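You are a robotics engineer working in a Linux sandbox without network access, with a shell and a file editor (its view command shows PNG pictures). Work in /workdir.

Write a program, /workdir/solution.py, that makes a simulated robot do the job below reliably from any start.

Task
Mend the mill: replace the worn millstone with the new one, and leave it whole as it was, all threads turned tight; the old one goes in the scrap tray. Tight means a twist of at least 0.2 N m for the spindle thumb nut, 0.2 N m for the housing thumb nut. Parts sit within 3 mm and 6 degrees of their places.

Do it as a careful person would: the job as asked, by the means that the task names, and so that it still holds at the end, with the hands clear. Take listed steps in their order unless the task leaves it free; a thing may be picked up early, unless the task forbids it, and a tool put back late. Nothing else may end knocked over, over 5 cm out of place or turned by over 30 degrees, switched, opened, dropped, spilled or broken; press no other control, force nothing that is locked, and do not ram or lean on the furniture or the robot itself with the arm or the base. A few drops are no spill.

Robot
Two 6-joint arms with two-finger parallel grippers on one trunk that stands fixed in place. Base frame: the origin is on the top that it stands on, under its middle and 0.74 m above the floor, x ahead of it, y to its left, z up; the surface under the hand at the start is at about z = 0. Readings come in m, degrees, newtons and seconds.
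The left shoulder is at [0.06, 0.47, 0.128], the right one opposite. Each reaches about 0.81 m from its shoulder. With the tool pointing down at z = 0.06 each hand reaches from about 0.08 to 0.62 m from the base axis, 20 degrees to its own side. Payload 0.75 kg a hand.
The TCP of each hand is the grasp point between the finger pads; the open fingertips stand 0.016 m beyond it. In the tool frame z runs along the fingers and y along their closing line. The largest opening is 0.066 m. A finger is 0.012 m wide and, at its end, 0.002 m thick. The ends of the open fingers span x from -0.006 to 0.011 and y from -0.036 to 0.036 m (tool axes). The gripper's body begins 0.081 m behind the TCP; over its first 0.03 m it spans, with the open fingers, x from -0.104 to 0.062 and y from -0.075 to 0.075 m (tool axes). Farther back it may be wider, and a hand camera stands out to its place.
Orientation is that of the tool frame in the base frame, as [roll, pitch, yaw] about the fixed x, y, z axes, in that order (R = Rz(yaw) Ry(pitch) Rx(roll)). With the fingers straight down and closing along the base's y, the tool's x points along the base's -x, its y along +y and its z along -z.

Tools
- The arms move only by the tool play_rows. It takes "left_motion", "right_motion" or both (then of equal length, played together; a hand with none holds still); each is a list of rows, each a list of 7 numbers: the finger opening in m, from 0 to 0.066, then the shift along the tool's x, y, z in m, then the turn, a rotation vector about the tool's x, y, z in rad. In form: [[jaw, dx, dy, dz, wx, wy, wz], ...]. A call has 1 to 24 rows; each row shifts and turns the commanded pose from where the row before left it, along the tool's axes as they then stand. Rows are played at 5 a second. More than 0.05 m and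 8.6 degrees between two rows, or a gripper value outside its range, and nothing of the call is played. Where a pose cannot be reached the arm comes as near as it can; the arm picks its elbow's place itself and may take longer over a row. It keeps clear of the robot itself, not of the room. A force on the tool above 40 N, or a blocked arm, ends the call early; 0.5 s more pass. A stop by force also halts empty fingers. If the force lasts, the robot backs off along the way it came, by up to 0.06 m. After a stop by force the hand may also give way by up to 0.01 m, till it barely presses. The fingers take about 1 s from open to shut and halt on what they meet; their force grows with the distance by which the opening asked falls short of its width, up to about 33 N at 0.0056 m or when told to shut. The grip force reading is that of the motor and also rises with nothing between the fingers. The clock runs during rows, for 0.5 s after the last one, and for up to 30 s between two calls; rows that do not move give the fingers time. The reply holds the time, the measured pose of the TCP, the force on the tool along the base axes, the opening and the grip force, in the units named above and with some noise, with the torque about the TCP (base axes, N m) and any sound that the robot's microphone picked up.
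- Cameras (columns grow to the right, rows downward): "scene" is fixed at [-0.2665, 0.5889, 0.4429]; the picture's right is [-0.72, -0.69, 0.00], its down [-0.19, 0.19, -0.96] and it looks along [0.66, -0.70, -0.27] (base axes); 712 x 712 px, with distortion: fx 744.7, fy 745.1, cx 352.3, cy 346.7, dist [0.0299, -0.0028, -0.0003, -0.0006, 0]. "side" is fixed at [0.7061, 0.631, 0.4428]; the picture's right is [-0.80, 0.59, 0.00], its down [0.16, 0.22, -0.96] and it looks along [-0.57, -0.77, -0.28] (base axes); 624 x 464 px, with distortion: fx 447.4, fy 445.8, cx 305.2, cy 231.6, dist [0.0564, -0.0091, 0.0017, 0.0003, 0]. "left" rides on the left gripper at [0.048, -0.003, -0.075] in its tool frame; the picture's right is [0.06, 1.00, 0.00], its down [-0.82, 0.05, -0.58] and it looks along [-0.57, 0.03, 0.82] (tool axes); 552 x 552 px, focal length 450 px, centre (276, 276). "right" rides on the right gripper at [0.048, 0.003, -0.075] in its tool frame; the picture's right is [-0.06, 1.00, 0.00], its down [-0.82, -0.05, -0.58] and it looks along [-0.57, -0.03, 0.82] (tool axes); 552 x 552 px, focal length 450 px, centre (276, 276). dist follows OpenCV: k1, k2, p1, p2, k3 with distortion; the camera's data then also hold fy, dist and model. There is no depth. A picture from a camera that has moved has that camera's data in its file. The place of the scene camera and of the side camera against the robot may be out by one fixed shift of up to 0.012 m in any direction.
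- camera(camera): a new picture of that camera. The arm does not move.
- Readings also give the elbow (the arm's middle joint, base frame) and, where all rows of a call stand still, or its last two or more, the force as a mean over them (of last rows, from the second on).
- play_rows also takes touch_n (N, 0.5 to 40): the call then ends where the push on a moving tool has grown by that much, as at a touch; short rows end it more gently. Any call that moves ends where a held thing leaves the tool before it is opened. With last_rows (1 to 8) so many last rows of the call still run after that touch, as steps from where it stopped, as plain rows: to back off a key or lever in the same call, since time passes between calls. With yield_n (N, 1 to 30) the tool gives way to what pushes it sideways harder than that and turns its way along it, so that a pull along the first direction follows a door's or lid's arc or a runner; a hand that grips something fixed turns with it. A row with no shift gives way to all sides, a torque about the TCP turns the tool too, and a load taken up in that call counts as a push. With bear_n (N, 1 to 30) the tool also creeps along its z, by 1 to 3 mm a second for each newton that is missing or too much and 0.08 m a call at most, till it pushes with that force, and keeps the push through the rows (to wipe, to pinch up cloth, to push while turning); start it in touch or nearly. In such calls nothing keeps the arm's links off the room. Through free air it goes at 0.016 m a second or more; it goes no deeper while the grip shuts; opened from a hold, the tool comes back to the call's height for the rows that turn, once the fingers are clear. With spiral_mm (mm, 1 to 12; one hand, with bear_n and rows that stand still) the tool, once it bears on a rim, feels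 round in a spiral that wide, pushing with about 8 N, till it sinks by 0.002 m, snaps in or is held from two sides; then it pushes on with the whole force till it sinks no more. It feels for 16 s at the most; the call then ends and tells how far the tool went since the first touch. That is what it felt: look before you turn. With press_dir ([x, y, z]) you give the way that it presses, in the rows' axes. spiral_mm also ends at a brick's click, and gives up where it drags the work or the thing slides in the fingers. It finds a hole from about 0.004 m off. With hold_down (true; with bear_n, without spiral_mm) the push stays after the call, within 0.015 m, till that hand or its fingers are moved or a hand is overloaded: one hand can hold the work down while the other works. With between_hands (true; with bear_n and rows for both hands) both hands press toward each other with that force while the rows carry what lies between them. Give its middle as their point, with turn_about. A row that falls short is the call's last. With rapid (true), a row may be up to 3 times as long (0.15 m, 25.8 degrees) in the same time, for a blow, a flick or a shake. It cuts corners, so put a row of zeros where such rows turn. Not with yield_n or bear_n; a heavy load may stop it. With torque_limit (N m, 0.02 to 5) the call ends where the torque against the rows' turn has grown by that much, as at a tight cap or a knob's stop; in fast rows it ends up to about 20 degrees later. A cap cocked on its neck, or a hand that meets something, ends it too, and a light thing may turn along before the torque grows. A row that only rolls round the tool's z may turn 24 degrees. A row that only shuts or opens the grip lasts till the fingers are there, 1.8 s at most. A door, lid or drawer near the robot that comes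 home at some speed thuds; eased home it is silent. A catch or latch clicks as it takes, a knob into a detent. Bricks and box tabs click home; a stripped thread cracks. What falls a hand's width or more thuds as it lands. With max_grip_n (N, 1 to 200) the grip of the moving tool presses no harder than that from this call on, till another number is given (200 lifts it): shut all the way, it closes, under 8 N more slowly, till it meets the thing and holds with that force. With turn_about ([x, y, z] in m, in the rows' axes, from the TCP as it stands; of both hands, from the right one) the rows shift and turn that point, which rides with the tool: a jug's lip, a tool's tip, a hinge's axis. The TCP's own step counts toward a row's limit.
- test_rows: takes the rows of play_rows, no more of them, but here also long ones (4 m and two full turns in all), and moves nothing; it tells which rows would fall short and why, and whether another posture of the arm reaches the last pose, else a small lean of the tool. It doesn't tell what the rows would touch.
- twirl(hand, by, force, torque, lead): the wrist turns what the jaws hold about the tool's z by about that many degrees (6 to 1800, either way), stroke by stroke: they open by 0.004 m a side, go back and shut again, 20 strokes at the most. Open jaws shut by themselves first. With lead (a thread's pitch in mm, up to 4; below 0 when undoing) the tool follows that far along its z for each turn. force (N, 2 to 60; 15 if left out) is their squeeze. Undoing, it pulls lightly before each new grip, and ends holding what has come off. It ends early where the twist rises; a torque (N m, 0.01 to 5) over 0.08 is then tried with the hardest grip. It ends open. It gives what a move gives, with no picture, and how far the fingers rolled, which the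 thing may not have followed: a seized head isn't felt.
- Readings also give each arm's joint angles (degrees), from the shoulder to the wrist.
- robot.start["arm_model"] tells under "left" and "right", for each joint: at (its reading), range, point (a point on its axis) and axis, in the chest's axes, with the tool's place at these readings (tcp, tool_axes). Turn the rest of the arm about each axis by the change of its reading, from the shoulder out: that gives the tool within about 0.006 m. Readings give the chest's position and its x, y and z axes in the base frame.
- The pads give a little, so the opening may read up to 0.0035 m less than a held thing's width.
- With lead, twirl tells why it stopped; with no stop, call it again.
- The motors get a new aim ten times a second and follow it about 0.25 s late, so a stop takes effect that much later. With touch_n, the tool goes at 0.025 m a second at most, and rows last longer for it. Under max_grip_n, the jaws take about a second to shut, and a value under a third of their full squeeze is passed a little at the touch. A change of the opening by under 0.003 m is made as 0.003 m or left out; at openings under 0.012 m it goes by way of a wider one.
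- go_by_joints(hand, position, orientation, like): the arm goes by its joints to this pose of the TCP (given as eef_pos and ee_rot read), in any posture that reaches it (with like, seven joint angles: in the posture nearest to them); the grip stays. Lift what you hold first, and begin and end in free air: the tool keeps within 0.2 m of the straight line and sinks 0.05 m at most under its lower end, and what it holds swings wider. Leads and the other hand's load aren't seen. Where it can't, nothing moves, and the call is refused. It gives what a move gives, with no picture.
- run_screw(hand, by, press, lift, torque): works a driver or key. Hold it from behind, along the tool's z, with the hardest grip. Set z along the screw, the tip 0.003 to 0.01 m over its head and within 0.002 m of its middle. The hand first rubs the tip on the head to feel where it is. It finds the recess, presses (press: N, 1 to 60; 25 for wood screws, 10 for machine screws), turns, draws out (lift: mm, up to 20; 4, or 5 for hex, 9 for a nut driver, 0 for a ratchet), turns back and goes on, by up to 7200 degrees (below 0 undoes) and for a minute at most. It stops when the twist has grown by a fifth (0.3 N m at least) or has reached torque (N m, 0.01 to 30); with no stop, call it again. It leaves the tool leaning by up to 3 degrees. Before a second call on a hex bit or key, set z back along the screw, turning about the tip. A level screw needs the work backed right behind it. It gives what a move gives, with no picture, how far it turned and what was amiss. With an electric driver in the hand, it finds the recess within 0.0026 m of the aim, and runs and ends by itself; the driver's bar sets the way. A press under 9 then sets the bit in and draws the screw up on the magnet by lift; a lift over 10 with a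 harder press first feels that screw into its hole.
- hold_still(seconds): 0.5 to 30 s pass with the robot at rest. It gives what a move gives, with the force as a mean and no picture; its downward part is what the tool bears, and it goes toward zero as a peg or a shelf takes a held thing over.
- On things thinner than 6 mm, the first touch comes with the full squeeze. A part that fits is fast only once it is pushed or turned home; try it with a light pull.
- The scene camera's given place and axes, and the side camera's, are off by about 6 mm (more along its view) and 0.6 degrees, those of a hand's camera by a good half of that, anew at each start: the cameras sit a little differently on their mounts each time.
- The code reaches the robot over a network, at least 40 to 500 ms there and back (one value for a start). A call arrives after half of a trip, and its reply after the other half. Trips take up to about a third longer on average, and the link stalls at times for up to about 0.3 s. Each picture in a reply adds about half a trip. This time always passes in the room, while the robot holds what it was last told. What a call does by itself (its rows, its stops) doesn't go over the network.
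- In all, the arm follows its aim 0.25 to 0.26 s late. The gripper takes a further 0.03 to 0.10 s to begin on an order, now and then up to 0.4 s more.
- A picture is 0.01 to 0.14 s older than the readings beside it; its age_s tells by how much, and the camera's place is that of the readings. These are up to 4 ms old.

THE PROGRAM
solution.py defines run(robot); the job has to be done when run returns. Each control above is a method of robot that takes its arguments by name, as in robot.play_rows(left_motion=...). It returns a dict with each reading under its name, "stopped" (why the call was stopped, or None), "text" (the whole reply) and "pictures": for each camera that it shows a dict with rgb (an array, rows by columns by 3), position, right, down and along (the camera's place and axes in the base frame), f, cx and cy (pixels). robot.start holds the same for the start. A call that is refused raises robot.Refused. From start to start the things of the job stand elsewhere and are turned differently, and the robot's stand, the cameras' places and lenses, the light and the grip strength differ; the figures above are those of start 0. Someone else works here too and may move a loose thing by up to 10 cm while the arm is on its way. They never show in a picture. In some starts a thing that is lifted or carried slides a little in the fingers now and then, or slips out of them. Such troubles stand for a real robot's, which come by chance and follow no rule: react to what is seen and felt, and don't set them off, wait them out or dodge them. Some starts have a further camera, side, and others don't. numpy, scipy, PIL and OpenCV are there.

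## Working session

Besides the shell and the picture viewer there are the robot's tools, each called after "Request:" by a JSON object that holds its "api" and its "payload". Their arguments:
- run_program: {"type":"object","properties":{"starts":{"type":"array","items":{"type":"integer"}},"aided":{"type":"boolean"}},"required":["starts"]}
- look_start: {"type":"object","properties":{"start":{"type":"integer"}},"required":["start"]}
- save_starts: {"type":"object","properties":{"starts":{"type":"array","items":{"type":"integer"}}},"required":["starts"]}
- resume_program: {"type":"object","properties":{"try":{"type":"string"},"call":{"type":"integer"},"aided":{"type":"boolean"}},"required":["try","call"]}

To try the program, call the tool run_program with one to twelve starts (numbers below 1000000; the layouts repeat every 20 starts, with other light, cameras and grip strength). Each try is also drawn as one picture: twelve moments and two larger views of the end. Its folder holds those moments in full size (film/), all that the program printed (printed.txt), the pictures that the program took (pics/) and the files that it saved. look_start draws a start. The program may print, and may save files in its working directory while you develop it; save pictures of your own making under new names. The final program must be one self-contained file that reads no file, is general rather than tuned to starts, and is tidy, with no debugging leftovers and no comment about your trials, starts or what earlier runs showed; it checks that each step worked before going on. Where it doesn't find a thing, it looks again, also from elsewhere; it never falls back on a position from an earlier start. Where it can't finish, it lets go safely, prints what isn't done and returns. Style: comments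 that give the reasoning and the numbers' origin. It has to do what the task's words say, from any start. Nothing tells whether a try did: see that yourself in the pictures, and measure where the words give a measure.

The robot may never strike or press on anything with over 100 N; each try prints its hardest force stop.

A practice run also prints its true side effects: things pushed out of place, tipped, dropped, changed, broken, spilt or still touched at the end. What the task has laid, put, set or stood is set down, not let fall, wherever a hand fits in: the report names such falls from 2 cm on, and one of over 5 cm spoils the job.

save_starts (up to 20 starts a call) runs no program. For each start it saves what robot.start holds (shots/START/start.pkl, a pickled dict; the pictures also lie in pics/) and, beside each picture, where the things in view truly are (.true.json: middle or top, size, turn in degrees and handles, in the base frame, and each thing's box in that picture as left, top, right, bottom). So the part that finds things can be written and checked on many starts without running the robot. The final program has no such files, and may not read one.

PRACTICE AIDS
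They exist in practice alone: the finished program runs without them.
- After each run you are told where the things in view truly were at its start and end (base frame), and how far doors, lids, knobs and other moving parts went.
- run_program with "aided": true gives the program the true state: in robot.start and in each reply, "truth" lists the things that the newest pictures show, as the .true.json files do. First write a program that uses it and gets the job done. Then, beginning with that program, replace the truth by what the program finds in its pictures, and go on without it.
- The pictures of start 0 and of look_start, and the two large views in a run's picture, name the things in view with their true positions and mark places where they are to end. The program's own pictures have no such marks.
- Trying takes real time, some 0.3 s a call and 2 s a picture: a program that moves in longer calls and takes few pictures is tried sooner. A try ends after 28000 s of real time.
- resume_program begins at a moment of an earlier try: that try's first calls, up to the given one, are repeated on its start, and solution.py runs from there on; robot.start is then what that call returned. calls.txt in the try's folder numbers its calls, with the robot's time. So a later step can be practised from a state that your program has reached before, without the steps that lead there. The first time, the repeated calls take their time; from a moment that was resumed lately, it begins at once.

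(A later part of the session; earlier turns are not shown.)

```bash
cd /workdir; cat src/d_arm.py
```

```text
# ---------------------------------------------------------------- an arm

JOINTS = [0, 1, 3, 4, 5, 6]     # of the seven readings, the third is no real joint
# Measured by stepping the joints to and fro: each stops this far short of its aim,
FRICTION = np.radians([0.22, 0.6, 0.43, 0.2, 0.25, 0.35])
# and the weight bends it by this much for each metre of lever.
SOFTNESS = np.radians([0, 2.4, 1.5, 0, 1.5, 0])


class Chain:
    """Kinematics in the base frame, from the arm model of the start."""

    def __init__(self, start, hand):
        model, chest = start['arm_model'][hand], np.array(start['chest position'])
        self.zero = np.radians(model['at'])[JOINTS]
        self.bounds = np.radians(model['range'])[JOINTS].T + [[0.03], [-0.03]]
        # The elbow and the wrist must not pass through their stretch, where the arm would flip over,
        # and the elbow must not fold so far that the hand meets the shoulder, as it does at 167 degrees.
        self.bounds[0, [2, 4]], self.bounds[1, 2] = np.radians(14), np.radians(160)
        self.points = np.array(model['point'])[JOINTS] + chest
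        self.axes = np.array(model['axis'])[JOINTS]
        self.axes /= norm(self.axes, axis=1, keepdims=True)
        self.tool = frame(model['tcp'] + chest, Rotation.from_matrix(
            np.array(model['tool_axes']).T).as_matrix())

    def forward(self, q):
        """The tool's pose and its Jacobian."""
        G, axes, points = np.eye(4), [], []
        for axis, point, R in zip(self.axes, self.points, turn(self.axes * (q - self.zero)[:, None])):
            axes.append(G[:3, :3] @ axis)
            points.append(apply(G, point))
            G = G @ frame(point - R @ point, R)
        T = G @ self.tool
        return T, np.c_[np.cross(axes, T[:3, 3] - points), axes].T

    def inverse(self, T, q, low=-np.inf, high=np.inf):
        """Joint angles near q for a pose. Where the bounds forbid it, the tool keeps its place and leans."""
        weights = np.repeat([1, 0.1], 3)
        for _ in range(40):
            U, J = self.forward(q)
            J, error = J * weights[:, None], gap(T, U) * weights
            J = J * np.where(J.T @ error > 0, q < high, q > low)
            step = np.linalg.solve(J.T @ J + 1e-5 * np.eye(6), J.T @ error)
            q = np.clip(q + step / max(1, 2 * np.abs(step).max()), low, high)
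            if np.abs(step).max() < 1e-4:
                break
        return q


class Arm:
    """An arm, moved in the mill's frame.

    The true tool lies millimetres and degrees from the read one, mostly by a fixed offset in
    each joint. Every picture of the mill refines, in a Kalman filter, these offsets, the
    robot's place against the mill, and a small rest that holds only near the present pose."""

    REST = spread(0.0007, 0.2)
    OFFSETS = np.diag(np.radians([1.5, 1.5, 1.5, 2.5, 2, 2.5]) ** 2)
    # What is added to the doubt when a picture does not agree with the filter.
    SLACK = block_diag(OFFSETS / 6, spread((0.004, 0.004, 0.001), (0.15, 0.15, 1)), np.zeros((6, 6)))

    def __init__(self, robot, hand):
        self.robot, self.hand = robot, hand
        self.side = 1 if hand == 'left' else -1
        self.chain = Chain(robot.start, hand)
        self.wrist = np.sign(self.chain.axes[5] @ self.chain.tool[:3, 2])
        self.note(robot.start)
        self.jaw, self.held = OPEN, None
        self.drag = np.zeros(6)                 # the way each joint last went, -1 to 1
        self.aim = self.q - self.droop(self.q)  # what the motors are believed to aim at
        self.base, self.state = np.eye(4), np.zeros(18)
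        self.doubt = block_diag(self.OFFSETS, spread((0, 0, 0.002), (0.3, 0.3, 0)), self.REST)
        self.learnt_at, self.sees_mill = self.q, False
        # The camera's place in the tool frame as the pictures give it, until the fingers tell better.
        self.camera = self.mount = inv(self.read) @ self.camera_as_read(robot.start['pictures'][hand])
        self.camera_share = 0.6
        self.find_fingers(View(robot.start['pictures'][hand]))

    @staticmethod
    def camera_as_read(picture):
        axes = np.array([picture['right'], picture['down'], picture['along']]).T
        return frame(picture['position'], Rotation.from_matrix(axes).as_matrix())

    def note(self, reply):
        axes = Rotation.from_euler('xyz', reply[self.hand + '_ee_rot'], degrees=True).as_matrix()
        self.read = frame(reply[self.hand + '_eef_pos'], axes)
        self.q = self.chain.inverse(self.read, np.radians(reply[self.hand + '_joint angles'])[JOINTS])
        self.opening = reply[self.hand + '_opening']
        self.reply = reply

    def placed(self, q, state):
        return nudge(state[6:12]) @ self.base @ self.chain.forward(q + state[:6])[0] @ nudge(state[12:])

    @property
    def pose(self):
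        return self.placed(self.q, self.state)

    @property
    def stand(self):
        """The robot's base frame, as this arm has learnt it."""
        return nudge(self.state[6:12]) @ self.base

    @property
    def shoulder(self):
        return apply(self.stand, self.chain.points[1])

    def bearing(self, place):
        """The direction from the shoulder to a place: the yaw at which the wrist is not rolled."""
        way = np.subtract(place[:2], self.shoulder[:2])
        return np.arctan2(way[1], way[0])

    def roll_at(self, T):
        """How far the wrist is rolled, anticlockwise, with the tool at this pose."""
        return wrap(facing(T) - self.bearing(T[:3, 3]))

    def joints_for(self, T, q):
        goal, offsets = inv(self.stand) @ T @ inv(nudge(self.state[12:])), self.state[:6]
        return self.chain.inverse(goal, q + offsets, *(self.chain.bounds + offsets)) - offsets

    def reaches(self, T):
        """True if the pose is reached, not over the shoulder, and with elbow and wrist well within their bounds."""
        way = apply(inv(self.stand), T[:3, 3]) - self.chain.points[1]
        guess = np.radians([0, 20, 70, 0, 90, 0])
        guess[0] = self.chain.axes[0, 2] * np.arctan2(way[1], way[0])
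        q = self.joints_for(T, guess)
        elbow, wrist = np.degrees(q[[2, 4]])
        return (np.abs(gap(T, self.placed(q, self.state))).max() < 1e-3
                and norm(way[:2]) > 0.12 and 24 < elbow < 153 and wrist > 24)

    # ---- learning from pictures

    def unsettle(self, shift, angle):
        """Allows for the mill, which stands loose, to have slid by about this much."""
        self.doubt[6:12, 6:12] += spread((shift, shift, 0), (0, 0, angle))

    def rebase(self, move, shift, angle):
        """Moves the robot against the mill, by a move that is known to about this much."""
        self.base, self.state[6:12] = move @ self.stand, 0
        self.unsettle(shift, angle)

    def expect(self):
        """Where the mill should lie in the camera's frame."""
        self.unsettle(0.0002, 0.05)
        fade = np.exp(-norm((self.q - self.learnt_at) * (1, 1, 1, 1, 1, 0.3)) / 0.4)
        keep = np.r_[np.ones(12), np.full(6, fade)]
        self.state, self.doubt = self.state * keep, self.doubt * np.outer(keep, keep)
        self.doubt[12:, 12:] += self.REST * max(1 - fade ** 2, 0.05)
        self.learnt_at = self.q
        pose = self.pose
        self.effect = np.array([twist(pose @ inv(self.placed(self.q, self.state + step)))
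                                for step in 1e-5 * np.eye(18)]).T / 1e-5
        return inv(pose @ self.camera)

    def blur(self, doubt):
        """The covariance of the mill's expected pose, from that of the filter's state."""
        return self.effect @ doubt @ self.effect.T

    def learn(self, mill, doubt):
        """Takes in the mill's fitted pose and covariance, which already include the prior."""
        prior = self.blur(self.doubt)
        gain = self.doubt @ self.effect.T @ np.linalg.inv(prior)
        for _ in range(3):
            self.state = self.state + gain @ twist(self.pose @ self.camera @ mill)
        self.doubt = self.doubt - gain @ (prior - doubt) @ gain.T

    def find_fingers(self, view):
        """Finds how the camera sits on its mount from where the open fingers appear. It is out most along
        its view, and the fingers' long edges fit fairly well at wrong depths too, so all are tried."""
        shape, prior = fingers(self.opening, 'solid'), inv(self.mount)
        starts = [view.scan(shape, frame((0, 0, depth)) @ prior, (), grid(0.01, 0.0005))[0]
                  for depth in np.linspace(-0.018, 0.018, 19)]
        T, _, share, _ = max((view.fit(shape, start, spread(0.004, 0.35), prior=prior, reaches=(12, 8, 4, 3))
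                              for start in starts), key=lambda fit: fit[2])
        if share > self.camera_share:
            self.camera, self.camera_share = inv(T), share

    # ---- moving

    def droop(self, q):
        return -SOFTNESS * self.chain.forward(q)[1][2]

    def play(self, rows, **options):
        """Plays rows of six numbers with the present grip. Returns why they stopped, if they did."""
        for k in range(0, len(rows), 24):
            motion = [[float(self.jaw)] + [float(x) for x in row] for row in rows[k:k + 24]]
            self.note(self.robot.play_rows(**{self.hand + '_motion': motion}, **options))
            stopped = self.reply['stopped'] or 'out of reach' * ('out of reach' in self.reply['text'])
            if stopped:
                # A stop, or a row that falls short, leaves the command where the tool is.
                self.drag, self.aim = np.zeros(6), self.q - self.droop(self.q)
                break
        thing = self.held
        if thing and ('left the tool' in stopped or self.opening < thing.width - 0.008):
            thing.leave(None)
            thing.fallen = True
            raise Trouble(f'the {thing.name} slipped out of the fingers')
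        return stopped

    def go(self, *goals, step=0.03, loaded=False, **options):
        """Moves along straight lines through the goals, slowing down at each. Each joint is
        aimed ahead by its friction and droop. Unless the tool bears on something, the error
        that is left corrects the belief about the aim, so a second call comes nearer."""
        rows, q, here = [], self.q, self.pose
        aimed = self.chain.forward(self.aim)[0]
        for goal in goals:
            way = gap(goal, here)
            length = max(norm(way[:3]) / step, norm(way[3:]) / 0.11, 1e-6)
            marks = np.linspace(0, 1, int(np.ceil(length)) + 1)[1:]
            for mark in np.r_[marks[:-1], 1 - np.array([0.4, 0.12, 0]) / len(marks)]:
                before, q = q, self.joints_for(moved(here, mark * way), q)
                self.drag = np.clip(self.drag + (q - before) / np.radians(0.08), -1, 1)
                self.aim = q - self.droop(q) + FRICTION * self.drag
                before, aimed = aimed, self.chain.forward(self.aim)[0]
                leap = gap(aimed, before)
                parts = int(max(norm(leap[:3]) / 0.048, norm(leap[3:]) / 0.145)) + 1
                rows += [twist(inv(moved(before, leap * k / parts)) @ moved(before, leap * (k + 1) / parts))
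                         for k in range(parts)]
            here = goal
        stopped = self.play(rows, **options)
        if not stopped and not loaded:
            self.aim = self.aim + 0.5 * (self.q - q)
        return stopped

    def grip(self, opening):
        self.jaw = opening
        self.play([np.zeros(6)])
        return self.opening

    @property
    def rolled(self):
        """The wrist's roll in degrees, clockwise as seen from above."""
        return np.degrees(self.wrist * self.q[5])

    def torque(self):
        """The wrist's clockwise twist at rest, its own friction included."""
        self.play([np.zeros(6)] * 2)
        return -self.read[:3, 2] @ self.reply[self.hand + '_moment']

    def roll(self, to, jaw=None, step=23.9, **options):
        """Sets the jaws, then turns the last joint alone to an angle in degrees."""
        angle = np.radians(to) - self.wrist * self.aim[5]
        count = int(abs(angle) / np.radians(step)) + 1
        rows = [(0, 0, 0, 0, 0, angle / count)] * count
        if jaw is not None:
            self.jaw, rows = jaw, [np.zeros(6)] + rows
        self.aim[5] += self.wrist * angle
        self.drag[5] = np.sign(self.wrist * angle)
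        return self.play(rows, **options)
```

```bash
cd /workdir; cat src/e_bench.py
```

```text
# ---------------------------------------------------------------- what is where

SKY = frame((0, 0, 1000), np.diag([1., -1, -1]))    # a camera so high that it looks straight down everywhere
# How a thing may come to lie, as tilts in rad: upright, on an edge, on its flank or side, or on its head.
TILTS = np.array([0, 0.2, 0.45, 1, 1.57, 2.15, np.pi])


class Bench:
    """Both arms and all that is known about the things, in the mill's frame."""

    def __init__(self, robot):
        self.robot = robot
        self.arms = Arm(robot, 'left'), Arm(robot, 'right')
        # Each hold leaves the fingertips 4 to 6 mm over what the part stands on, or, on
        # the housing's neck and the funnel's rim, as deep as their shape allows.
        self.funnel = Thing('funnel', FUNNEL, (0, 0, 0.149), 0.004, (0.0485, 0.071), 0.012, topple=1.6)
        self.nuts = [Thing(name + ' housing nut', NUT, (0, y, 0.105), 0.0263, (0, 0.022), 0.014, 0.006, np.pi)
                     for name, y in (('left', STUD), ('right', -STUD))]
        self.housing = Thing('housing', HOUSING, (0, 0, DECK), 0.0504, (0, 0.058), 0.020, topple=1.6)
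        self.spindle_nut = Thing('spindle nut', SPINDLE_NUT, (0, 0, 0.123), 0.0263, (0, 0.021),
                                 0.012, 0.0075, np.pi)
        self.worn, self.new = (Thing(name, pieces, (0, 0, 0.103), 0.056, (0, 0.020), 0.032, topple=0.5)
                               for name, pieces in (('worn stone', WORN_STONE), ('new stone', NEW_STONE)))
        self.new.leave(None)
        self.tray = Thing('scrap tray', TRAY)
        self.things = [self.funnel, *self.nuts, self.housing, self.spindle_nut, self.worn,
                       self.new, self.tray]
        self.blocked = []           # outlines of places where something unknown was in the way
        self.board = np.eye(4)      # the work board's pose: the mill's own as it was first found

    def other(self, arm):
        return self.arms[arm is self.arms[0]]

    def nearest(self, place):
        """The arms, the one nearer to a place first."""
        return sorted(self.arms, key=lambda arm: norm(arm.shoulder - place))

    def jolt(self):
        """Notes that the mill has been pushed or twisted, and may have slid a little."""
        for arm in self.arms:
            arm.unsettle(0.001, 0.5)

    def mill(self, without=None):
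        """The pieces of the mill's body and of all that sits in it."""
        return BODY + [Piece(apply(t.pose, p.points), p.colour, p.kind, p.weight)
                       for t in self.things if t.seated and t is not without for p in t.pieces]

    def solids(self, without=None):
        """The board and all that stands by itself, as (piece, pose) pairs."""
        pairs = [(PLANK, self.board)] + [(p, np.eye(4)) for p in BODY]
        pairs += [(p, t.pose) for t in self.things if (t.lying or t.seated) and t is not without for p in t.pieces]
        return [(p, T) for p, T in pairs if p.planes is not None]

    def around(self, view, without=None, mill=True):
        """What may hide a thing in a view, as (piece, pose in the camera's frame) pairs."""
        return view.fingers + [(p, view.world) for p in BODY if mill] + [
            (p, view.world @ t.place) for t in self.things
            if t is not without and (t.lying or t.holder or (mill and t.seated)) for p in t.pieces]

    def level(self, points, without=None):
        """The height of what lies topmost at each of these places."""
        rays = apply(SKY, points * (1, 1, 0)) / SKY[2, 3]
        return np.max([SKY[2, 3] - p.depth(SKY @ T, rays) for p, T in self.solids(without)], 0).clip(0)

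    def distances(self, points, without=None):
        """How near each of these points comes to the table or to anything on it."""
        return np.min([points[:, 2]] + [p.distance(apply(inv(T), points)) for p, T in self.solids(without)], 0)

    def clearance(self, points, without=None):
        return self.distances(points, without).min()

    # ---- seeing the mill and what is held

    def picture(self, arm):
        view = View(self.robot.camera(camera=arm.hand)['pictures'][arm.hand])
        if arm.camera_share < 0.92 and arm.opening > 0.06 and not arm.held:
            arm.find_fingers(view)
        view.fingers = [(p, inv(arm.camera)) for p in fingers(arm.opening)]
        view.world = inv(arm.pose @ arm.camera)
        return view

    def look(self, arm, without=None):
        """Takes a picture, and corrects by it the held thing's pose and the arm's own."""
        view, thing = self.picture(arm), arm.held
        # The funnel's wall is too thin for the opening alone to tell whether it is still held.
        if thing and self.sight_held(arm, view) < 0.25 and arm.opening < 0.001:
            thing.leave(None)
            raise Trouble(f'the {thing.name} is not in the fingers')
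        view.mill = self.sight_mill(arm, view, without)
        view.world = inv(arm.pose @ arm.camera)
        return view

    def sight_mill(self, arm, view, without=None):
        """Fits the mill in a picture and lets the arm learn from it. False if it is not seen."""
        prior = arm.expect()
        pieces, others = self.mill(without), self.around(view, mill=False)
        if without:
            others += [(p, prior @ without.pose) for p in without.pieces]
        doubt = arm.blur(arm.doubt)
        T, after, share, count = view.fit(pieces, prior, doubt, others, prior, (18, 12, 8, 4, 3))
        surprise = twist(inv(prior) @ T)
        odd = surprise @ np.linalg.solve(doubt, surprise) > 25
        # Parts that were put back sit off their seats by their play, so fewer edges agree then.
        refitted = any(t.seated and t.taken is not None for t in self.things)
        if odd or share < (0.52 if refitted else 0.75):
            # The mill may have slid, or the arm have learnt amiss. A fit with a looser prior
            # is believed if it rests on many edges, or on nearly all in view, and is clearly the better.
            doubt = arm.blur(arm.doubt + arm.SLACK)
            starts = T, view.scan(pieces, prior, others, grid(0.02, 0.0015))[0]
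            loose = max((view.fit(pieces, start, doubt, others, prior, (24, 18, 12, 8, 4, 3))
                         for start in starts), key=lambda fit: fit[2])
            if loose[2] > max(0 if odd else share + 0.06, 0.5) and loose[3] > (45 if loose[2] > 0.9 else 120):
                arm.doubt = arm.doubt + arm.SLACK
                (T, after, share, count), odd = loose, False
        seen = share > 0.5 and count > 30 and not odd
        if seen:
            arm.learn(T, after)
        return seen

    def search_mill(self, arm, view):
        """Finds the mill with no idea of its place: tries every turn of it on each large
        green patch. Moves the arm's frame onto it and returns that move, or None."""
        camera, pieces, tries = inv(view.world), self.mill(), []
        for ray in view.patches(view.shades[..., 1] < -0.12, 1500):
            place = meeting(camera, ray, 0.075)
            if norm(place - arm.shoulder) < 0.9:
                tries += [view.scan(pieces, view.world @ frame((*place[:2], 0)) @ spin(yaw), view.fingers,
                                    grid(0.08, 0.004, view.world), blur=5)
                          for yaw in np.radians(np.arange(-90, 90, 6))]
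        fits = [view.fit(pieces, T, spread(0.03, 6), view.fingers, reaches=(24, 16, 12, 8, 4, 3))
                for T, _ in sorted(tries, key=lambda t: -t[1])[:5]]
        fits = [f for f in fits if f[2] > 0.58 and f[3] > 120]
        if not fits:
            return None
        T = max(fits, key=lambda f: f[2])[0]
        if abs(heading(camera @ T)) > np.pi / 2:    # it looks the same when turned half round
            T = T @ spin(np.pi)
        move = inv(frame((*(camera @ T)[:2, 3], 0)) @ spin(heading(camera @ T)))
        arm.rebase(move, 0.05, 10)
        prior = arm.expect()
        arm.learn(*view.fit(pieces, T, arm.blur(arm.doubt), view.fingers, prior, (4, 3))[:2])
        arm.doubt = arm.doubt + arm.SLACK       # a view from this far can be a degree out
        return move

    def sight_held(self, arm, view):
        """Finds how the thing lies in the fingers. It is expected as it was taken; if it is not there
        it has slid along the pads, or turned round their closing line or round its own axis."""
        thing, tool = arm.held, inv(arm.camera)
        others = self.around(view, thing)
        loose = (0.003, 4) if thing.hold[0] else (0.0012, 1.5)
        fit = view.fit(thing.pieces, tool @ thing.taken, carried(spread(*loose), thing.taken),
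                       others, reaches=(16, 8, 4, 3))
        if fit[2] < (0.6 if thing.round else 0.8):
            along, angles = grid(0.012, 0.001, tool[:3, [0, 2]]), np.radians(np.arange(-32, 33, 8))
            starts = [view.scan(thing.pieces, tool @ frame(axes=turn((0, tip, 0))) @ thing.taken @ spin(angle),
                                others, along) for tip in angles for angle in ([0] if thing.round else angles)]
            doubt = carried(spread((0.005, 0.001, 0.005), (3, 8, 3)), thing.taken)
            other = max((view.fit(thing.pieces, T, doubt, others, reaches=(16, 8, 4, 3))
                         for T, _ in sorted(starts, key=lambda s: -s[1])[:3]), key=lambda f: f[2])
            if other[2] > max(fit[2] + 0.12, 0.45):
                fit, thing.taken = other, arm.camera @ other[0]
        if fit[2] > 0.35:
            thing.pose = arm.camera @ fit[0]
        return fit[2]

    # ---- seeing the things that lie about

    def grounded(self, view, thing, pose):
        """Slides a pose along the line of sight till the thing rests on what is under it."""
        points = apply(pose, thing.points)
        low = points[points[:, 2] < points[:, 2].min() + 0.002]
        ray = apply(pose, thing.middle) - inv(view.world)[:3, 3]
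        return frame(ray / ray[2] * (np.median(self.level(low[::4], thing)) - low[:, 2].min())) @ pose

    def steady(self, thing, pose):
        """True if a thing could lie like this: tipped, it must be borne on both sides of its middle."""
        if tilt(pose) > thing.topple + 0.25:
            return False
        points = apply(pose, thing.points)
        gaps = self.distances(points, thing)
        borne = (points[gaps < max(gaps.min(), 0) + 0.004] - apply(pose, thing.middle))[:, :2] @ pose[:2, 2]
        return abs(pose[2, 2]) > 0.98 or max(borne.min(), -borne.max()) < 0.003

    def sight(self, view, thing, guess, reach=0.012):
        """Looks for a thing within reach of a guess, and if it fits badly there, in other postures
        too. Returns its pose and the share of its outline that was found."""
        others, shifts = self.around(view, thing), grid(reach, reach / 12, view.world)
        twirl = 0.1 if thing.round else 8
        flat, free = spread((0.005, 0.005, 0.001), (0.5, 0.5, twirl)), spread(0.005, (8, 8, twirl))

        def fitted(T, doubt):
            T, _, share, count = view.fit(thing.pieces, T, doubt, others)
            T = inv(view.world) @ T
            return T, share * (count > 14 and self.steady(thing, T))

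        pose = guess
        for _ in range(1 if thing.round else 2):    # the first round finds the heading
            start = view.scan(thing.pieces, view.world @ pose, others, shifts)[0]
            pose, share = fitted(start, flat if tilt(guess) < 0.01 else free)
        if share < 0.8 and thing.topple:
            erect = frame(apply(guess, thing.middle) - thing.middle) @ spin(heading(guess))
            starts = [view.scan(thing.pieces, view.world @ self.grounded(view, thing, erect @ T), others, shifts)
                      for T in thing.tipped(TILTS[TILTS <= thing.topple])]
            starts = [starts[0], (start, 0)] + sorted(starts[1:], key=lambda s: -s[1])[:5]
            other = max((fitted(T, free) for T, _ in starts), key=lambda f: f[1])
            if other[1] > max(share + 0.1, 0.6):
                pose, share = other
        return upright(pose) if tilt(pose) < max(0.05, 0.0025 / thing.radius) else pose, share

    def shown(self, view, thing, pose):
        """The share of a thing's outline that a view would show."""
        T = view.world @ pose
        free, whole = (len(view.edges(thing.pieces, T, o)[0]) for o in (self.around(view, thing), ()))
        return free / max(whole, 1) * view.inside(view.pixels(apply(T, thing.points))).mean()

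    def plausible(self, view, thing, pose):
        """A find has to be mostly in view, and must neither hover nor lie within something else."""
        if self.shown(view, thing, pose) < 0.6:
            return False
        if thing is self.tray:
            return view.red(view.world @ pose, 0.043) > 0.35
        points = apply(pose, thing.points)
        core = (points + apply(pose, thing.middle)) / 2
        return self.clearance(core, thing) > -0.002 and self.clearance(points, thing) < 0.008

    def search(self, view, thing):
        """Poses that a thing may have in a view, the likeliest first. Its upright outline is tried all
        over the bench and the mill's top; blurred, that fits a tipped thing too, except for the funnel."""
        tiles = np.vstack([apply(self.board, [t + (0, 0, BOARD) for t in grid(0.5, 0.05) if -0.26 < t[0] < 0.21]),
                           [(x, y, DECK) for x in (-0.025, 0.025) for y in (-0.075, -0.025, 0.025, 0.075)]])
        seen = apply(view.world, tiles)
        tiles = tiles[view.inside(view.pixels(seen), -20) & (norm(seen, axis=1) < 0.5)]
        if thing is self.tray:
            tiles = [tile for tile in tiles if view.red(view.world @ frame(tile), 0.035) > 0.3]
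        turns = thing.tipped([0, 1.1] if thing is self.funnel else [0]) if thing.round else [
            spin(heading(thing.last) + angle) for angle in np.radians(np.arange(-90, 90, 12))]
        shifts, blur = grid(0.026, 0.002, view.world), round(np.clip(100 * thing.radius, 2, 4))
        tries = [view.scan(thing.pieces, view.world @ frame(tile) @ T, view.fingers, shifts, blur)
                 for tile in tiles for T in turns]
        guesses = []
        for T, _ in sorted(tries, key=lambda t: -t[1])[:40]:
            pose = self.grounded(view, thing, inv(view.world) @ T)
            if all(norm(gap(pose, g) / (1, 1, 1, 1, 1, 20)) > 0.012 for g in guesses) and len(guesses) < 8:
                if self.shown(view, thing, pose) > 0.5:
                    guesses.append(pose)
        finds = sorted((self.sight(view, thing, guess) for guess in guesses), key=lambda f: -f[1])
        finds = [pose for pose, share in finds if share > 0.6 and self.plausible(view, thing, pose)]
        if thing is self.spindle_nut:
            # Unless it mirrors a lamp, brass is far yellower than wood: 1.1 against 0.5 at most.
            places = [meeting(inv(view.world), ray, 0.025) - thing.middle
                      for ray in view.patches(view.shades[..., 2] > 0.7, 100)]
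            finds[:0] = [self.grounded(view, thing, frame(place)) for place in places if -0.28 < place[0] < 0.22]
        return finds

    def spot(self, view, thing):
        """Searches a view for a lost thing. A find counts once a nearer view from another side bears it out."""
        for guess in self.search(view, thing)[:3]:
            place = apply(guess, thing.middle)
            arm = self.nearest(place)[0]
            near = self.overlook(arm, place, 0.35 * arm.side, 0.12 + thing.radius)
            pose, share = self.sight(near, thing, guess, 0.02)
            if share > 0.62 and self.plausible(near, thing, pose):
                return thing.leave(pose)

    def overlook(self, arm, place, angle=0., height=0.26, leans=(0, 0.2, -0.25, 0.4, -0.5, 0.6)):
        """Looks at a place from this height, or from over everything, so that it shows in
        the upper half of the picture, which the fingers leave free."""
        arm.jaw = OPEN
        for level, lean in itertools.product((height, 0.21, 0.26), leans):
            tool = downward((0, 0, max(level, height)), arm.bearing(place) + angle, lean)
            tool[:3, 3] += place - meeting(tool @ arm.camera, (0, -0.25, 1), place[2])
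            if arm.reaches(tool) and self.clearance(apply(tool, hand_points(OPEN))) > 0.02:
                self.travel(arm, tool)
                break
        return self.look(arm)

    def find(self, thing):
        """Looks for a lost thing, first where it last was, then farther and farther from there."""
        last = np.r_[thing.last[:2, 3], BOARD]
        places = apply(self.board, [(x, y, BOARD) for x in (-0.18, -0.06, 0.06, 0.18)
                                    for y in np.linspace(-0.42, 0.42, 7)])
        views = [(place, angle) for angle in (0, 0.9) for place in [last, *places]]
        for place, angle in sorted(views, key=lambda v: norm(v[0] - last) + 0.1 * v[1]):
            if thing.pose is None:
                arm = self.nearest(place)[0]
                self.spot(self.overlook(arm, place, angle * arm.side), thing)
        if thing.pose is None:
            raise Trouble(f'the {thing.name} cannot be found')

    def locate(self, arm):
        """Lets an arm find the mill, from one place after another over the middle of the bench."""
        for x, y, angle in ((0.24, 0.2, 0), (0.2, 0.1, 0), (0.2, 0.25, -0.6), (0.3, 0.3, -0.3),
                            (0.22, 0.38, 0.6), (0.15, 0.25, 0)):
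            place = apply(arm.stand, (x, y * arm.side, 0.33))
            self.travel(arm, downward(place, arm.bearing(place) + angle * arm.side))
            move = self.search_mill(arm, self.picture(arm))
            if move is not None:
                return move
        raise Trouble('the mill cannot be found')

    def follow(self, move, arm):
        """The mill has been moved, so all else now lies otherwise against it."""
        arm.rebase(move, 0.003, 1)
        self.board = move @ self.board
        for thing in self.things:
            thing.last = move @ thing.last
            if thing.lying:
                thing.pose = move @ thing.pose

    def survey(self):
        """Has each arm learn where the mill is, and checks on the things on its side."""
        for arm in self.arms:
            if not (arm.sees_mill and self.overlook(arm, (0, 0, DECK), leans=(0.4, 0.2)).mill):
                move = self.locate(arm)
                if arm.sees_mill:
                    self.follow(move, self.other(arm))
                arm.sees_mill = True
                self.overlook(arm, (0, 0, DECK), leans=(0.4, 0.2))
        for arm, (x, y) in itertools.product(self.arms, ((-0.08, 0.19), (0.06, 0.28))):
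            view = self.overlook(arm, apply(self.board, (x, y * arm.side, BOARD)))
            for thing in self.things:
                if thing.lying and self.shown(view, thing, thing.pose) > 0.9:
                    if self.sight(view, thing, thing.pose)[1] < 0.45:
                        thing.leave(None)
                if thing.pose is None:
                    self.spot(view, thing)
        for thing in self.things:
            self.find(thing)

    # ---- keeping clear

    def travel(self, arm, goal, alone=True):
        """Goes up, across and down, no higher than it takes to clear everything by 18 mm.
        The other arm first makes room."""
        if alone:
            self.retire(self.other(arm))
        points = hand_points(max(arm.opening, arm.jaw))
        if arm.held:
            points = np.vstack([points, apply(arm.held.pose, arm.held.points[::3])])
        before, after = (arm.bearing(T[:3, 3]) + arm.roll_at(T) for T in (arm.pose, goal))
        if abs(after - before) > 2.8:       # the shorter way round might run the wrist into its stop
            rise = max(0.2 - arm.pose[2, 3], 0)
            self.travel(arm, moved(arm.pose, np.array([0, 0, rise, 0, 0, (after - before) / 2])), alone=False)
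        here = arm.pose
        for height in min(here[2, 3], goal[2, 3]) + np.arange(0, 0.3, 0.01):
            begin, end = (raised(T, max(height - T[2, 3], 0)) for T in (here, goal))
            way = gap(end, begin)
            marks = np.linspace(0, 1, int(norm(way[:3]) / 0.02 + norm(way[3:]) / 0.3) + 2)
            if height > 0.315 or all(self.clearance(apply(moved(begin, t * way), points)) > 0.018
                                     for t in marks):
                break
        corners = [T for T, U in ((begin, here), (end, goal)) if T[2, 3] > U[2, 3] + 0.002]
        if arm.go(*corners, goal):
            raise Trouble(f'the {arm.hand} arm met something on its way')

    def retire(self, arm):
        """Takes an arm out of the other's way, to its own side."""
        place = apply(arm.stand, (0.29, 0.44 * arm.side, 0.26))
        if norm((arm.pose[:3, 3] - place)[:2]) > 0.05 or arm.pose[2, 3] < 0.2:
            place[2] = np.clip(arm.pose[2, 3], 0.22, 0.33)
            self.travel(arm, downward(place, arm.bearing(place)), alone=False)
```

```bash
cd /workdir; sed -n 1,260p src/f_job.py
```

```text
# ---------------------------------------------------------------- handling

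LEANS = (0, 0.15, 0.3, 0.45, 0.6)   # rad; leaning out adds reach
STEEPEST = (-0.72, 0.87)            # leans at which the gripper's body or camera hangs as low as its tips
TURNS = np.radians([0, 25, -25, 50, -50, 75, -75, 100, -100])   # rolls of the wrist, the least first
STROKE = 165    # degrees to either side; the wrist's range ends at 175
AJAR = 0.036    # frees a nut by 5 mm a side and still lets the fingers turn beside the housing
NEEDED = 0.2    # N m, from the task
TIGHT = 0.33    # N m: a good margin over that, and short of where the pads slip on a nut


class Job(Bench):

    # ---- choosing grips and places

    def grip_for(self, thing, yaw, lean=0.):
        """The tool's pose in the frame of a thing that it takes. It leans about the pads' middle."""
        aside = thing.hold[0] * np.array([np.sin(yaw), -np.cos(yaw), 0])
        return backed(downward(aside + (0, 0, thing.hold[1] - 0.008), yaw, lean), 0.008)

    def workable(self, arm, thing, tool, spare):
        """True if the hand can come down to this pose and open there. spare is 1 for a plan, which needs
        room for what is yet unknown, and falls to -1 once a thing is held and has to be put somewhere."""
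        out = frame(apply(spin(arm.bearing(tool[:3, 3])), (0.005 + 0.005 * spare, 0, 0.04 + thing.entry)))
        way = [tool, backed(tool, 0.025), backed(tool, 0.05), raised(tool, 0.025)]
        return (abs(arm.roll_at(tool)) < 2.2 - 0.1 * spare and all(map(arm.reaches, (tool, way[2], out @ tool)))
                and all(self.clearance(apply(T, hand_points(thing.opening)), thing) > 0.003 * spare for T in way))

    def goal_for(self, arm, thing, held, pose, spare):
        """The pose, turned if the thing is round, to which an arm can bring a thing that
        it holds so. None if there is none."""
        unrolled = arm.bearing(pose[:3, 3]) - facing(pose @ inv(held))
        for angle in unrolled + TURNS if thing.round else [0]:
            goal = moved(pose, np.array([0, 0, 0, 0, 0, angle]))
            if self.workable(arm, thing, goal @ inv(held), spare):
                return goal
        return None

    def choose_grip(self, thing, goal=None):
        """The arm and grip with which a thing can be taken and brought to goal, or None. The housing
        is best gripped in line with its ears: then a tilt in the fingers moves both holes alike. A tipped
        thing is best gripped with both fingers level, and only to be stood upright somewhere."""
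        pose, place, leans = thing.pose, thing.pose[:3, 3], LEANS
        ways = [(arm, angle + (arm.bearing(place) - heading(pose) if thing.round else 0))
                for angle in TURNS for arm in self.nearest(place)]
        if tilt(pose) > 0.1:
            if goal is not None:
                return None
            uphill = np.arctan2(pose[2, 1], pose[2, 0])
            ways = [(arm, uphill + half) for arm in self.nearest(place) for half in (0, np.pi)] + ways
        if goal is None:
            leans += tuple(lean * sign for lean in np.linspace(0.26, np.pi, 12) for sign in (1, -1)
                           if lean <= max(thing.topple, 0.8))
        for lean, (arm, yaw) in itertools.product(leans, ways):
            tool = pose @ self.grip_for(thing, yaw, lean)
            if tool[2, 2] > -0.64 or abs(tool[2, 1]) > 0.3:
                continue    # the hand would lean by over 50 degrees, or sideways by over 17
            tips = apply(tool, np.vstack([f.points[[0, 1, 4, 5]] for f in fingers(thing.opening, 'solid')]))
            ground = np.maximum(self.level(tips, thing), apply(pose, thing.points)[:, 2].min())
            tool = raised(tool, np.clip((ground - tips[:, 2]).max() + 0.004, 0, 0.009))
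            if self.workable(arm, thing, tool, 1) and (
                    goal is None or self.goal_for(arm, thing, inv(tool) @ pose, goal, 1) is not None):
                return arm, inv(pose) @ tool
        return None

    def posture(self, thing):
        """How the held thing can be put down: upright, unless the hand would lean too far for that."""
        lean = np.arctan2(-thing.pose[0, 2], -thing.pose[2, 2])
        pose = frame(axes=turn(thing.pose[1, :3] * (lean - np.clip(lean, *STEEPEST))))
        return raised(pose, -apply(pose, thing.points)[:, 2].min())

    def room(self, thing, poses):
        """The free room round a thing at each of these poses, up to 45 mm; 0 where it juts over the board."""
        points = thing.points[::5] @ poses[:, :3, :3].transpose(0, 2, 1) + poses[:, None, :3, 3]
        room = 0.045 * (np.abs(apply(inv(self.board), points)[..., :2] - (0.01, 0)) < (0.145, 0.435)).all((1, 2))
        others = [apply(t.pose, t.points) for t in self.things if t.lying and t is not thing]
        for outline in [BODY[0].points] + self.blocked + others:
            sides = ConvexHull(outline[:, :2]).equations
            room = np.minimum(room, (points[..., :2] @ sides[:, :2].T + sides[:, 2]).max(2).min(1))
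        return room

    def free_place(self, arm):
        """A place on the board for the held thing, with room for the fingers all round. The housing
        is long, so the round things go far out and leave it the middle."""
        thing = arm.held
        spots = [(x, y, BOARD) for x in np.arange(-0.11, 0.135, 0.01) for y in np.arange(-0.39, 0.395, 0.01)]
        turns = [0] if thing.round else np.radians([0, 45, -45, 90, -90])
        poses = self.board @ [frame(spot) @ spin(angle) for spot in spots for angle in turns] @ self.posture(thing)
        room = self.room(thing, poses)
        # Near its own shoulder the arm is folded too tightly to work well.
        away = norm((poses[:, :3, 3] - arm.shoulder)[:, :2], axis=1)
        merit = 20 * room + (1 if thing.round else -1) * norm(poses[:, :2, 3], axis=1)
        order = [k for k in np.argsort(-merit) if 0.22 < away[k] < 0.48 and room[k] > 0.012]
        for spare, k in itertools.product((0, -1), order[::3]):
            goal = self.goal_for(arm, thing, thing.pose, poses[k], spare)
            if goal is not None:
                return goal
        raise Trouble(f'there is no room for the {thing.name}')

    # ---- taking and putting

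    def descend(self, arm, goal, up=np.array([0, 0, 1])):
        """Goes slowly down to goal, or till it touches. Returns how far short of goal it is then."""
        unsure = arm.go(goal, step=0.003, loaded=True, touch_n=12)
        left = up @ (arm.pose - goal)[:3, 3]
        # The joints' friction can feign a touch. Short steps tell: after a true one it gets no farther.
        while unsure and left > 0.001:
            arm.go(frame(up * max(left - 0.007, 0)) @ goal, step=0.003, loaded=True)
            before, left = left, up @ (arm.pose - goal)[:3, 3]
            unsure = before - left > 0.0025
        return left

    def take(self, thing, goal=None):
        """Gets a thing into a hand that can bring it to goal, and returns that arm. If no grip allows
        that, it is first stood in a free place; failing that, a neighbour is moved, or it is drawn out."""
        spared = [thing, self.tray, self.worn]
        for _ in range(10):
            self.find(thing)
            near = [t for t in self.things
                    if t.lying and t not in spared and norm((t.pose - thing.pose)[:3, 3]) < 0.12 + t.radius]
            for target, place in [(thing, goal), (thing, None)] + [(t, None) for t in near]:
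                choice = self.choose_grip(target, place)
                if choice:
                    break
            if not choice and not self.draw_out(thing):
                break
            if choice and self.pick(target, *choice):
                if target is thing and place is goal:
                    return thing.holder
                self.park(target.holder)
                spared.append(target)
        raise Trouble(f'no hand can get at the {thing.name}')

    def draw_out(self, thing):
        """Moves a nut that lies in a corner to more open ground, with any grip that fits round it."""
        pads = (*apply(thing.pose, thing.middle)[:2], apply(thing.pose, thing.points)[:, 2].min() + 0.015)
        for lean, angle, arm in itertools.product((0, 0.3, -0.3, 0.6, -0.6, 0.8), TURNS, self.nearest(pads)):
            tool = backed(downward(pads, arm.bearing(pads) + angle, lean), 0.008)
            if thing.rest and self.workable(arm, thing, tool, 1):
                break
        else:
            return False
        moves = np.array([frame(s) for s in grid(0.075, 0.025) if self.workable(arm, thing, frame(s) @ tool, 1)])
        move = moves[self.room(thing, moves @ thing.pose).argmax()]
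        arm.jaw = thing.opening
        self.travel(arm, backed(tool, 0.06))
        arm.go(backed(tool, 0.035), step=0.012)
        self.descend(arm, tool, -tool[:3, 2])
        arm.grip(0)
        arm.go(backed(tool, 0.045), move @ backed(tool, 0.045), step=0.012)
        self.descend(arm, move @ tool)
        arm.grip(thing.opening)
        self.withdraw(arm)
        thing.pose = move @ thing.pose
        thing.leave(None)
        return True

    def pick(self, thing, arm, grip):
        """Takes a thing up with this grip. False if a near look shows that it needs another."""
        planned, seated = thing.pose @ grip, thing.seated
        clear = 0.026 - apply(inv(grip), thing.points)[:, 2].min()      # the fingertips 10 mm short of it
        arm.jaw = min(OPEN, thing.width + 0.03)
        self.travel(arm, backed(planned, clear + 0.03))
        arm.jaw = thing.opening
        for length in (clear, clear - 0.005):
            view = self.look(arm)
            if seated and not view.mill:
                raise Trouble('the mill is not where it was')
            if not seated:
                pose, share = self.sight(view, thing, thing.pose)
                thing.leave(pose if share > 0.45 else None)
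                if thing.pose is None:
                    raise Trouble(f'the {thing.name} is not where it was')
            tool = thing.pose @ grip
            if norm(gap(tool, planned)[3:]) > 0.12 or not self.workable(arm, thing, tool, 0):
                return False
            arm.go(backed(tool, length), step=0.012)
        if self.descend(arm, tool, -tool[:3, 2]) > 0.006 or norm((arm.pose - tool)[:3, 3]) > 0.009:
            raise Trouble(f'the fingers met something at the {thing.name}')
        before = arm.pose
        if abs(arm.grip(0) - thing.width) > 0.006:
            raise Trouble(f'the fingers did not get hold of the {thing.name}')
        self.hold(arm, thing, inv(before) @ thing.pose)
        self.lift(arm, thing.entry if thing.place[2, 3] > DECK / 2 else 0.005)
        self.look(arm)
        return True

    def hold(self, arm, thing, held):
        """Notes a thing as held. Shutting, the fingers have centred it between them."""
        middle = apply(held, (0, 0, thing.hold[1]))[1]
        held[1, 3] -= middle - np.sign(middle) * thing.hold[0]
        thing.pose = thing.taken = held
        thing.holder, arm.held, thing.seated, thing.fallen = arm, thing, False, False

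    def lift(self, arm, length):
        """Draws the held thing straight up, off a stud of this length. A first short pull shows whether
        it is free, as a long one would lift the whole mill. At full reach the arm sags by up to 7 mm."""
        start, thing = arm.pose, arm.held
        arm.go(raised(start, 0.009), step=0.004, loaded=True)
        if (arm.pose - start)[2, 3] < 0.001:
            arm.go(start, step=0.004, loaded=True)
            self.let_go(arm)
            if norm((thing.pose - thing.seat)[:3, 3]) < thing.entry:
                thing.pose, thing.seated = thing.seat, True
            raise Trouble(f'the {thing.name} sticks')
        arm.go(raised(start, length + 0.012), step=0.004, loaded=True)

    def let_go(self, arm):
        thing = arm.held
        thing.leave(upright(thing.place) if tilt(thing.place) < 0.3 else thing.place)
        arm.grip(thing.opening)

    def withdraw(self, arm):
        """Backs away from what the open fingers stand round, and unwinds the wrist."""
        arm.go(backed(arm.pose, 0.045), step=0.012)
        if abs(arm.rolled) > 135:
            arm.roll(0)

    def set_down(self, arm, goal):
        """Stands the held thing at goal, from just above it, and sees that it stays there."""
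        thing = arm.held
        arm.go(raised(goal, 0.028) @ inv(thing.pose), step=0.012)
        if self.descend(arm, raised(goal, -0.003) @ inv(thing.pose)) > 0.009:
            self.blocked.append(apply(goal, thing.points))
            arm.go(raised(arm.pose, 0.03), step=0.012)
            raise Trouble(f'the {thing.name} met something on its way down')
        self.let_go(arm)
        thing.pose[2, 3] = goal[2, 3]
        self.withdraw(arm)
        pose, share = self.sight(self.look(arm), thing, thing.pose)
        thing.leave(pose if share > 0.4 else None)
        if thing.pose is None:
            raise Trouble(f'the {thing.name} did not stay where it was put')

    def park(self, arm):
        goal = self.free_place(arm)
        self.travel(arm, raised(goal, 0.045) @ inv(arm.held.pose))
        self.look(arm)
        self.set_down(arm, goal)

    def reachable(self, arm, pose):
        for spare in (0, -1):
            goal = self.goal_for(arm, arm.held, arm.held.pose, pose, spare)
            if goal is not None:
                return goal
        raise Trouble(f'the {arm.held.name} has to be gripped anew')

    def feel(self, arm):
        """Feels round in a spiral for the way in, from where the held thing bears on an edge."""
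        down = -arm.pose[2, :3]
        if not arm.play([np.zeros(6)] * 2, bear_n=3, spiral_mm=12, press_dir=down.tolist()):
            # A spiral that runs out leaves the arm pulling sideways; a stop on touch ends that.
            arm.play([np.r_[0.002 * down, 0, 0, 0]] * 4, touch_n=0.5)
        self.jolt()

    def approach(self, arm, goal):
        """Brings the held thing to a goal over the mill, and sights the mill on the way, from aside if
        need be. The housing hides the mill from right above: from 0.15 m nearer the robot the
        mill shows between the fingers, and from 0.03 m its near edge shows beside the housing."""
        thing = arm.held
```

```bash
cd /workdir; sed -n 261,503p src/f_job.py
```

```text
        for shift in sorted(grid(0.04, 0.04), key=norm):
            tool = frame(shift - (0 if thing.round else 0.15, 0, 0)) @ goal @ inv(thing.pose)
            if not shift.any() or arm.reaches(tool):
                self.travel(arm, tool)
                if self.look(arm).mill:
                    break
        else:
            raise Trouble('the mill is not where it was')
        if not thing.round:
            arm.go(frame((-0.03, 0, 0)) @ goal @ inv(thing.pose))
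            self.look(arm)
        if norm((thing.place - goal)[:2, 3]) > 0.012:
            arm.go(goal @ inv(thing.pose), step=0.012)

    def insert(self, arm):
        """Brings the held thing onto its stud, or into its rim. The play there is about 1 mm, and
        so is the arm's aim, so it pecks lightly: a map tells where the way in is likely to be, and
        each peck that lands on the edge rules out the spot under it. After four misses it also feels
        round, though not with the funnel, which is held by its rim and tilts under that push."""
        thing = arm.held
        goal = self.reachable(arm, thing.seat)

        def over(height, aside=(0, 0, 0)):
            return frame((*aside[:2], height)) @ goal @ spin(aside[2]) @ inv(thing.pose)

        def off():
            return (thing.place - goal)[:3, 3]

        self.approach(arm, raised(goal, thing.entry + 0.036))
        spots = grid(0.004, 0.0002)[:, :2]
        chance = (1 + (norm(spots, axis=1) / 0.0026) ** 2) ** -3
        catches = np.exp(-(norm(spots[:, None] - spots, axis=2) / 0.0011) ** 4)
        for peck in range(18):
            aside = (*spots[(catches @ chance).argmax()], 0 if thing.round else 0.008 * (0, 0, 1, -1)[peck % 4])
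            if peck % 2 == 0:
                arm.go(over(thing.entry + 0.013, aside), step=0.008)
                self.look(arm)
            for height in (0.008, 0.004):
                arm.go(over(thing.entry + height, aside), step=0.004)
            arm.go(over(thing.entry - 0.0055, aside), step=0.002, loaded=True)
            landed = off()[:2]
            if off()[2] > thing.entry - 0.003 and peck > 2 and peck % 2 and thing is not self.funnel:
                self.feel(arm)
            if off()[2] < thing.entry - 0.003:
                # Slides down the stud, letting it lead sideways.
                if off()[2] > thing.rest:
                    self.descend(arm, over(thing.rest - 0.002, (*off()[:2] / 2, aside[2])))
                self.look(arm)
                askew = max(tilt(thing.place), 0 if thing.round else abs(heading(inv(goal) @ thing.place)))
                if off()[2] < thing.rest + 0.003 and norm(off()[:2]) < 0.006 and askew < np.radians(4):
                    self.let_go(arm)
                    thing.pose, thing.seated = raised(thing.seat, thing.rest), True
                    return
                arm.go(raised(arm.pose, thing.entry + 0.005 - off()[2]), step=0.004, loaded=True)
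            chance *= 1 - 0.9 * np.exp(-(norm(spots - landed, axis=1) / 0.0011) ** 4)
        arm.go(raised(arm.pose, 0.02), step=0.008)
        raise Trouble(f'the {thing.name} found no way in')

    def sits(self, arm, thing):
        """Sees, from above, whether a thing sits in its place. Half of the housing's outline is round,
        and would fit even with its ears beside the studs."""
        view = self.look(arm, thing)
        T, _, share, _ = view.fit(thing.pieces, view.world @ thing.seat, spread((0.001, 0.001, 0.004), 2),
                                  self.around(view, thing))
        T = inv(view.world) @ T
        return (share > (0.4 if thing.round else 0.68) and norm((T - thing.seat)[:3, 3]) < 0.003
                and tilt(T) < np.radians(5))

    # ---- threads

    def straddle(self, nut):
        """Brings the open fingers of the nearer arm round a nut that is on its stud."""
        arm = self.nearest(nut.seat[:3, 3])[0]
        tool = nut.seat @ self.grip_for(nut, arm.bearing(nut.seat[:3, 3]))
        if norm((arm.pose - tool)[:3, 3]) > 0.012 or tilt(arm.pose) < np.radians(175):
            arm.jaw = AJAR + 0.006
            self.travel(arm, raised(tool, 0.055))
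            for height in (0.032, 0.024):
                if not self.look(arm).mill:
                    raise Trouble('the mill is not where it was')
                arm.go(raised(tool, height), step=0.012)
            if self.descend(arm, tool) > 0.006:
                raise Trouble(f'the fingers met something at the {nut.name}')
        return arm

    def wind_back(self, arm, nut, angle, height):
        """Opens, rolls the wrist back to an angle, and centres on the nut if it has strayed."""
        arm.roll(angle, AJAR)
        tool = raised(nut.seat, height) @ self.grip_for(nut, facing(arm.pose))
        if np.abs(gap(tool, arm.pose) / (0.002, 0.002, 0.003, 0.02, 0.02, 1)).max() > 1:
            arm.go(tool, step=0.01)

    def stroke(self, arm, nut, angle, **options):
        stopped = arm.roll(angle, 0, **options)
        if arm.opening < nut.width - 0.006:
            raise Trouble(f'the fingers lost the {nut.name}')
        return stopped

    def unscrew(self, nut):
        """Undoes a nut with strokes of the wrist, and lifts it off. The threads have six turns,
        so from the seventh stroke on a light pull tries whether it is free."""
        arm = self.straddle(nut)
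        nut.tight = False
        for count in range(1, 14):
            self.wind_back(arm, nut, STROKE, min(count / 8, 0.9) * nut.rest)
            self.stroke(arm, nut, -STROKE)
            if count >= 7:
                before = arm.pose
                arm.go(raised(before, 0.005), step=0.005, loaded=True)
                if (arm.pose - before)[2, 3] > 0.002:
                    break
                arm.go(before, step=0.005, loaded=True)
        else:
            raise Trouble(f'the {nut.name} does not come off')
        self.jolt()
        self.hold(arm, nut, inv(before) @ raised(nut.seat, nut.rest))
        self.lift(arm, nut.entry - nut.rest)
        arm.roll(0)

    def tighten(self, arm, nut):
        """Turns a nut on in steps of 2 degrees and reads the twist at rest, since a stop on torque
        overshoots and then springs back. The wrist's friction, read with open fingers, is taken off."""
        self.wind_back(arm, nut, -30, 0)
        arm.roll(-24)
        friction, best = max(arm.torque(), 0.05), 0.
        arm.grip(0)
        for angle in range(-22, 8, 2):
            self.stroke(arm, nut, angle)
            best = max(best, arm.torque() - friction)
            if best > TIGHT:
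                break
        arm.grip(AJAR)
        return best

    def screw(self, nut):
        """Runs a nut down and turns it tight. The last strokes are slow, to meet the seat gently."""
        arm, twists = self.straddle(nut), [0.]
        for count in range(20):
            # A stop on torque counts from the start of its call, so a stroke has to fit into one.
            sweep, step = (STROKE, 23.9) if count < 6 else (88, 8)
            self.wind_back(arm, nut, -sweep, max(0.8 - count / 7, 0) * nut.rest)
            if count in (0, 10, 13):    # a light push lets the thread take
                arm.grip(0)
                arm.go(raised(arm.pose, -0.002), loaded=True)
            if self.stroke(arm, nut, sweep, step=step, torque_limit=0.2):
                twists.append(self.tighten(arm, nut))
                if twists[-1] > TIGHT or sum(t > 1.1 * NEEDED for t in twists) > 2:
                    break
        self.jolt()
        arm.roll(0, AJAR + 0.006)
        self.withdraw(arm)
        nut.pose = nut.seat
        nut.tight = twists[-1] > 1.1 * NEEDED and self.sits(arm, nut)

    # ---- the steps

    def take_off(self, thing):
        if thing.seated and thing.rest:
            self.unscrew(thing)
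        self.find(thing)
        if thing.place[2, 3] > DECK / 2:
            self.park(thing.holder or self.take(thing))

    def scrap(self, thing):
        def floor():
            return raised(self.tray.pose, TRAY_FLOOR)

        self.find(self.tray)
        self.find(thing)
        # What has fallen into the tray is taken out again; the stone too, if the fingers fit round it.
        for other in self.things:
            if other.lying and other is not self.tray and norm((other.pose - floor())[:2, 3]) < 0.05:
                if other is not thing:
                    self.park(self.take(other))
                elif not (thing.fallen and self.choose_grip(thing)):
                    return
        arm = self.take(thing, floor())
        self.travel(arm, raised(self.reachable(arm, floor()), 0.06) @ inv(thing.pose))
        pose, share = self.sight(self.look(arm), self.tray, self.tray.pose)
        if share < 0.3:
            self.tray.leave(None)
            raise Trouble('the scrap tray is not where it was')
        if share > 0.7:     # the stone hides much of it, so only a good fit beats the earlier one
            self.tray.pose = pose
        self.set_down(arm, self.reachable(arm, floor()))

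    def put_on(self, thing):
        if thing.seated:        # an earlier attempt left it amiss
            self.take_off(thing)
        arm = self.take(thing, thing.seat)
        self.insert(arm)
        if thing.rest:
            self.screw(thing)
            if not thing.tight:
                raise Trouble(f'the {thing.name} did not go down tight')
        else:
            self.withdraw(arm)
            if not self.sits(arm, thing):
                raise Trouble(f'the {thing.name} does not sit right')

    def free_hands(self):
        """Frees the hands: the empty ones first, so that they cannot drag anything along."""
        for arm in sorted(self.arms, key=lambda arm: arm.held is not None):
            if arm.held:
                self.park(arm)
            elif self.clearance(apply(arm.pose, hand_points(arm.opening))) < 0.015:
                arm.grip(max(arm.jaw, min(OPEN, arm.opening + 0.012)))
                self.withdraw(arm)

    def attempt(self, step, *things):
        """Does a step. After any trouble it takes stock anew, and goes on from where things stand."""
        for count in range(8):
            try:
                if count and things:
                    self.free_hands()
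                    self.survey()
                step(*things)
                return True
            except (Trouble, self.robot.Refused) as trouble:
                print(f'Trouble: {trouble}.')
        return False

    def stand_back(self):
        self.free_hands()
        for arm in self.arms:
            self.retire(arm)

    def steps(self):
        covers = [self.funnel, *self.nuts, self.housing, self.spindle_nut]
        return ([('find the mill', self.survey)]
                + [(f'take off the {thing.name}', self.take_off, thing) for thing in covers]
                + [('put the worn stone in the scrap tray', self.scrap, self.worn)]
                + [(f'put on the {thing.name}', self.put_on, thing) for thing in [self.new] + covers[::-1]])


def run(robot):
    job = Job(robot)
    steps = job.steps()
    while steps and job.attempt(*steps[0][1:]):
        steps.pop(0)
    if not job.attempt(job.stand_back):
        steps.append(('take the hands clear',))
    print('Not done: ' + '; '.join(step[0] for step in steps) if steps else 'The mill is mended.')
```

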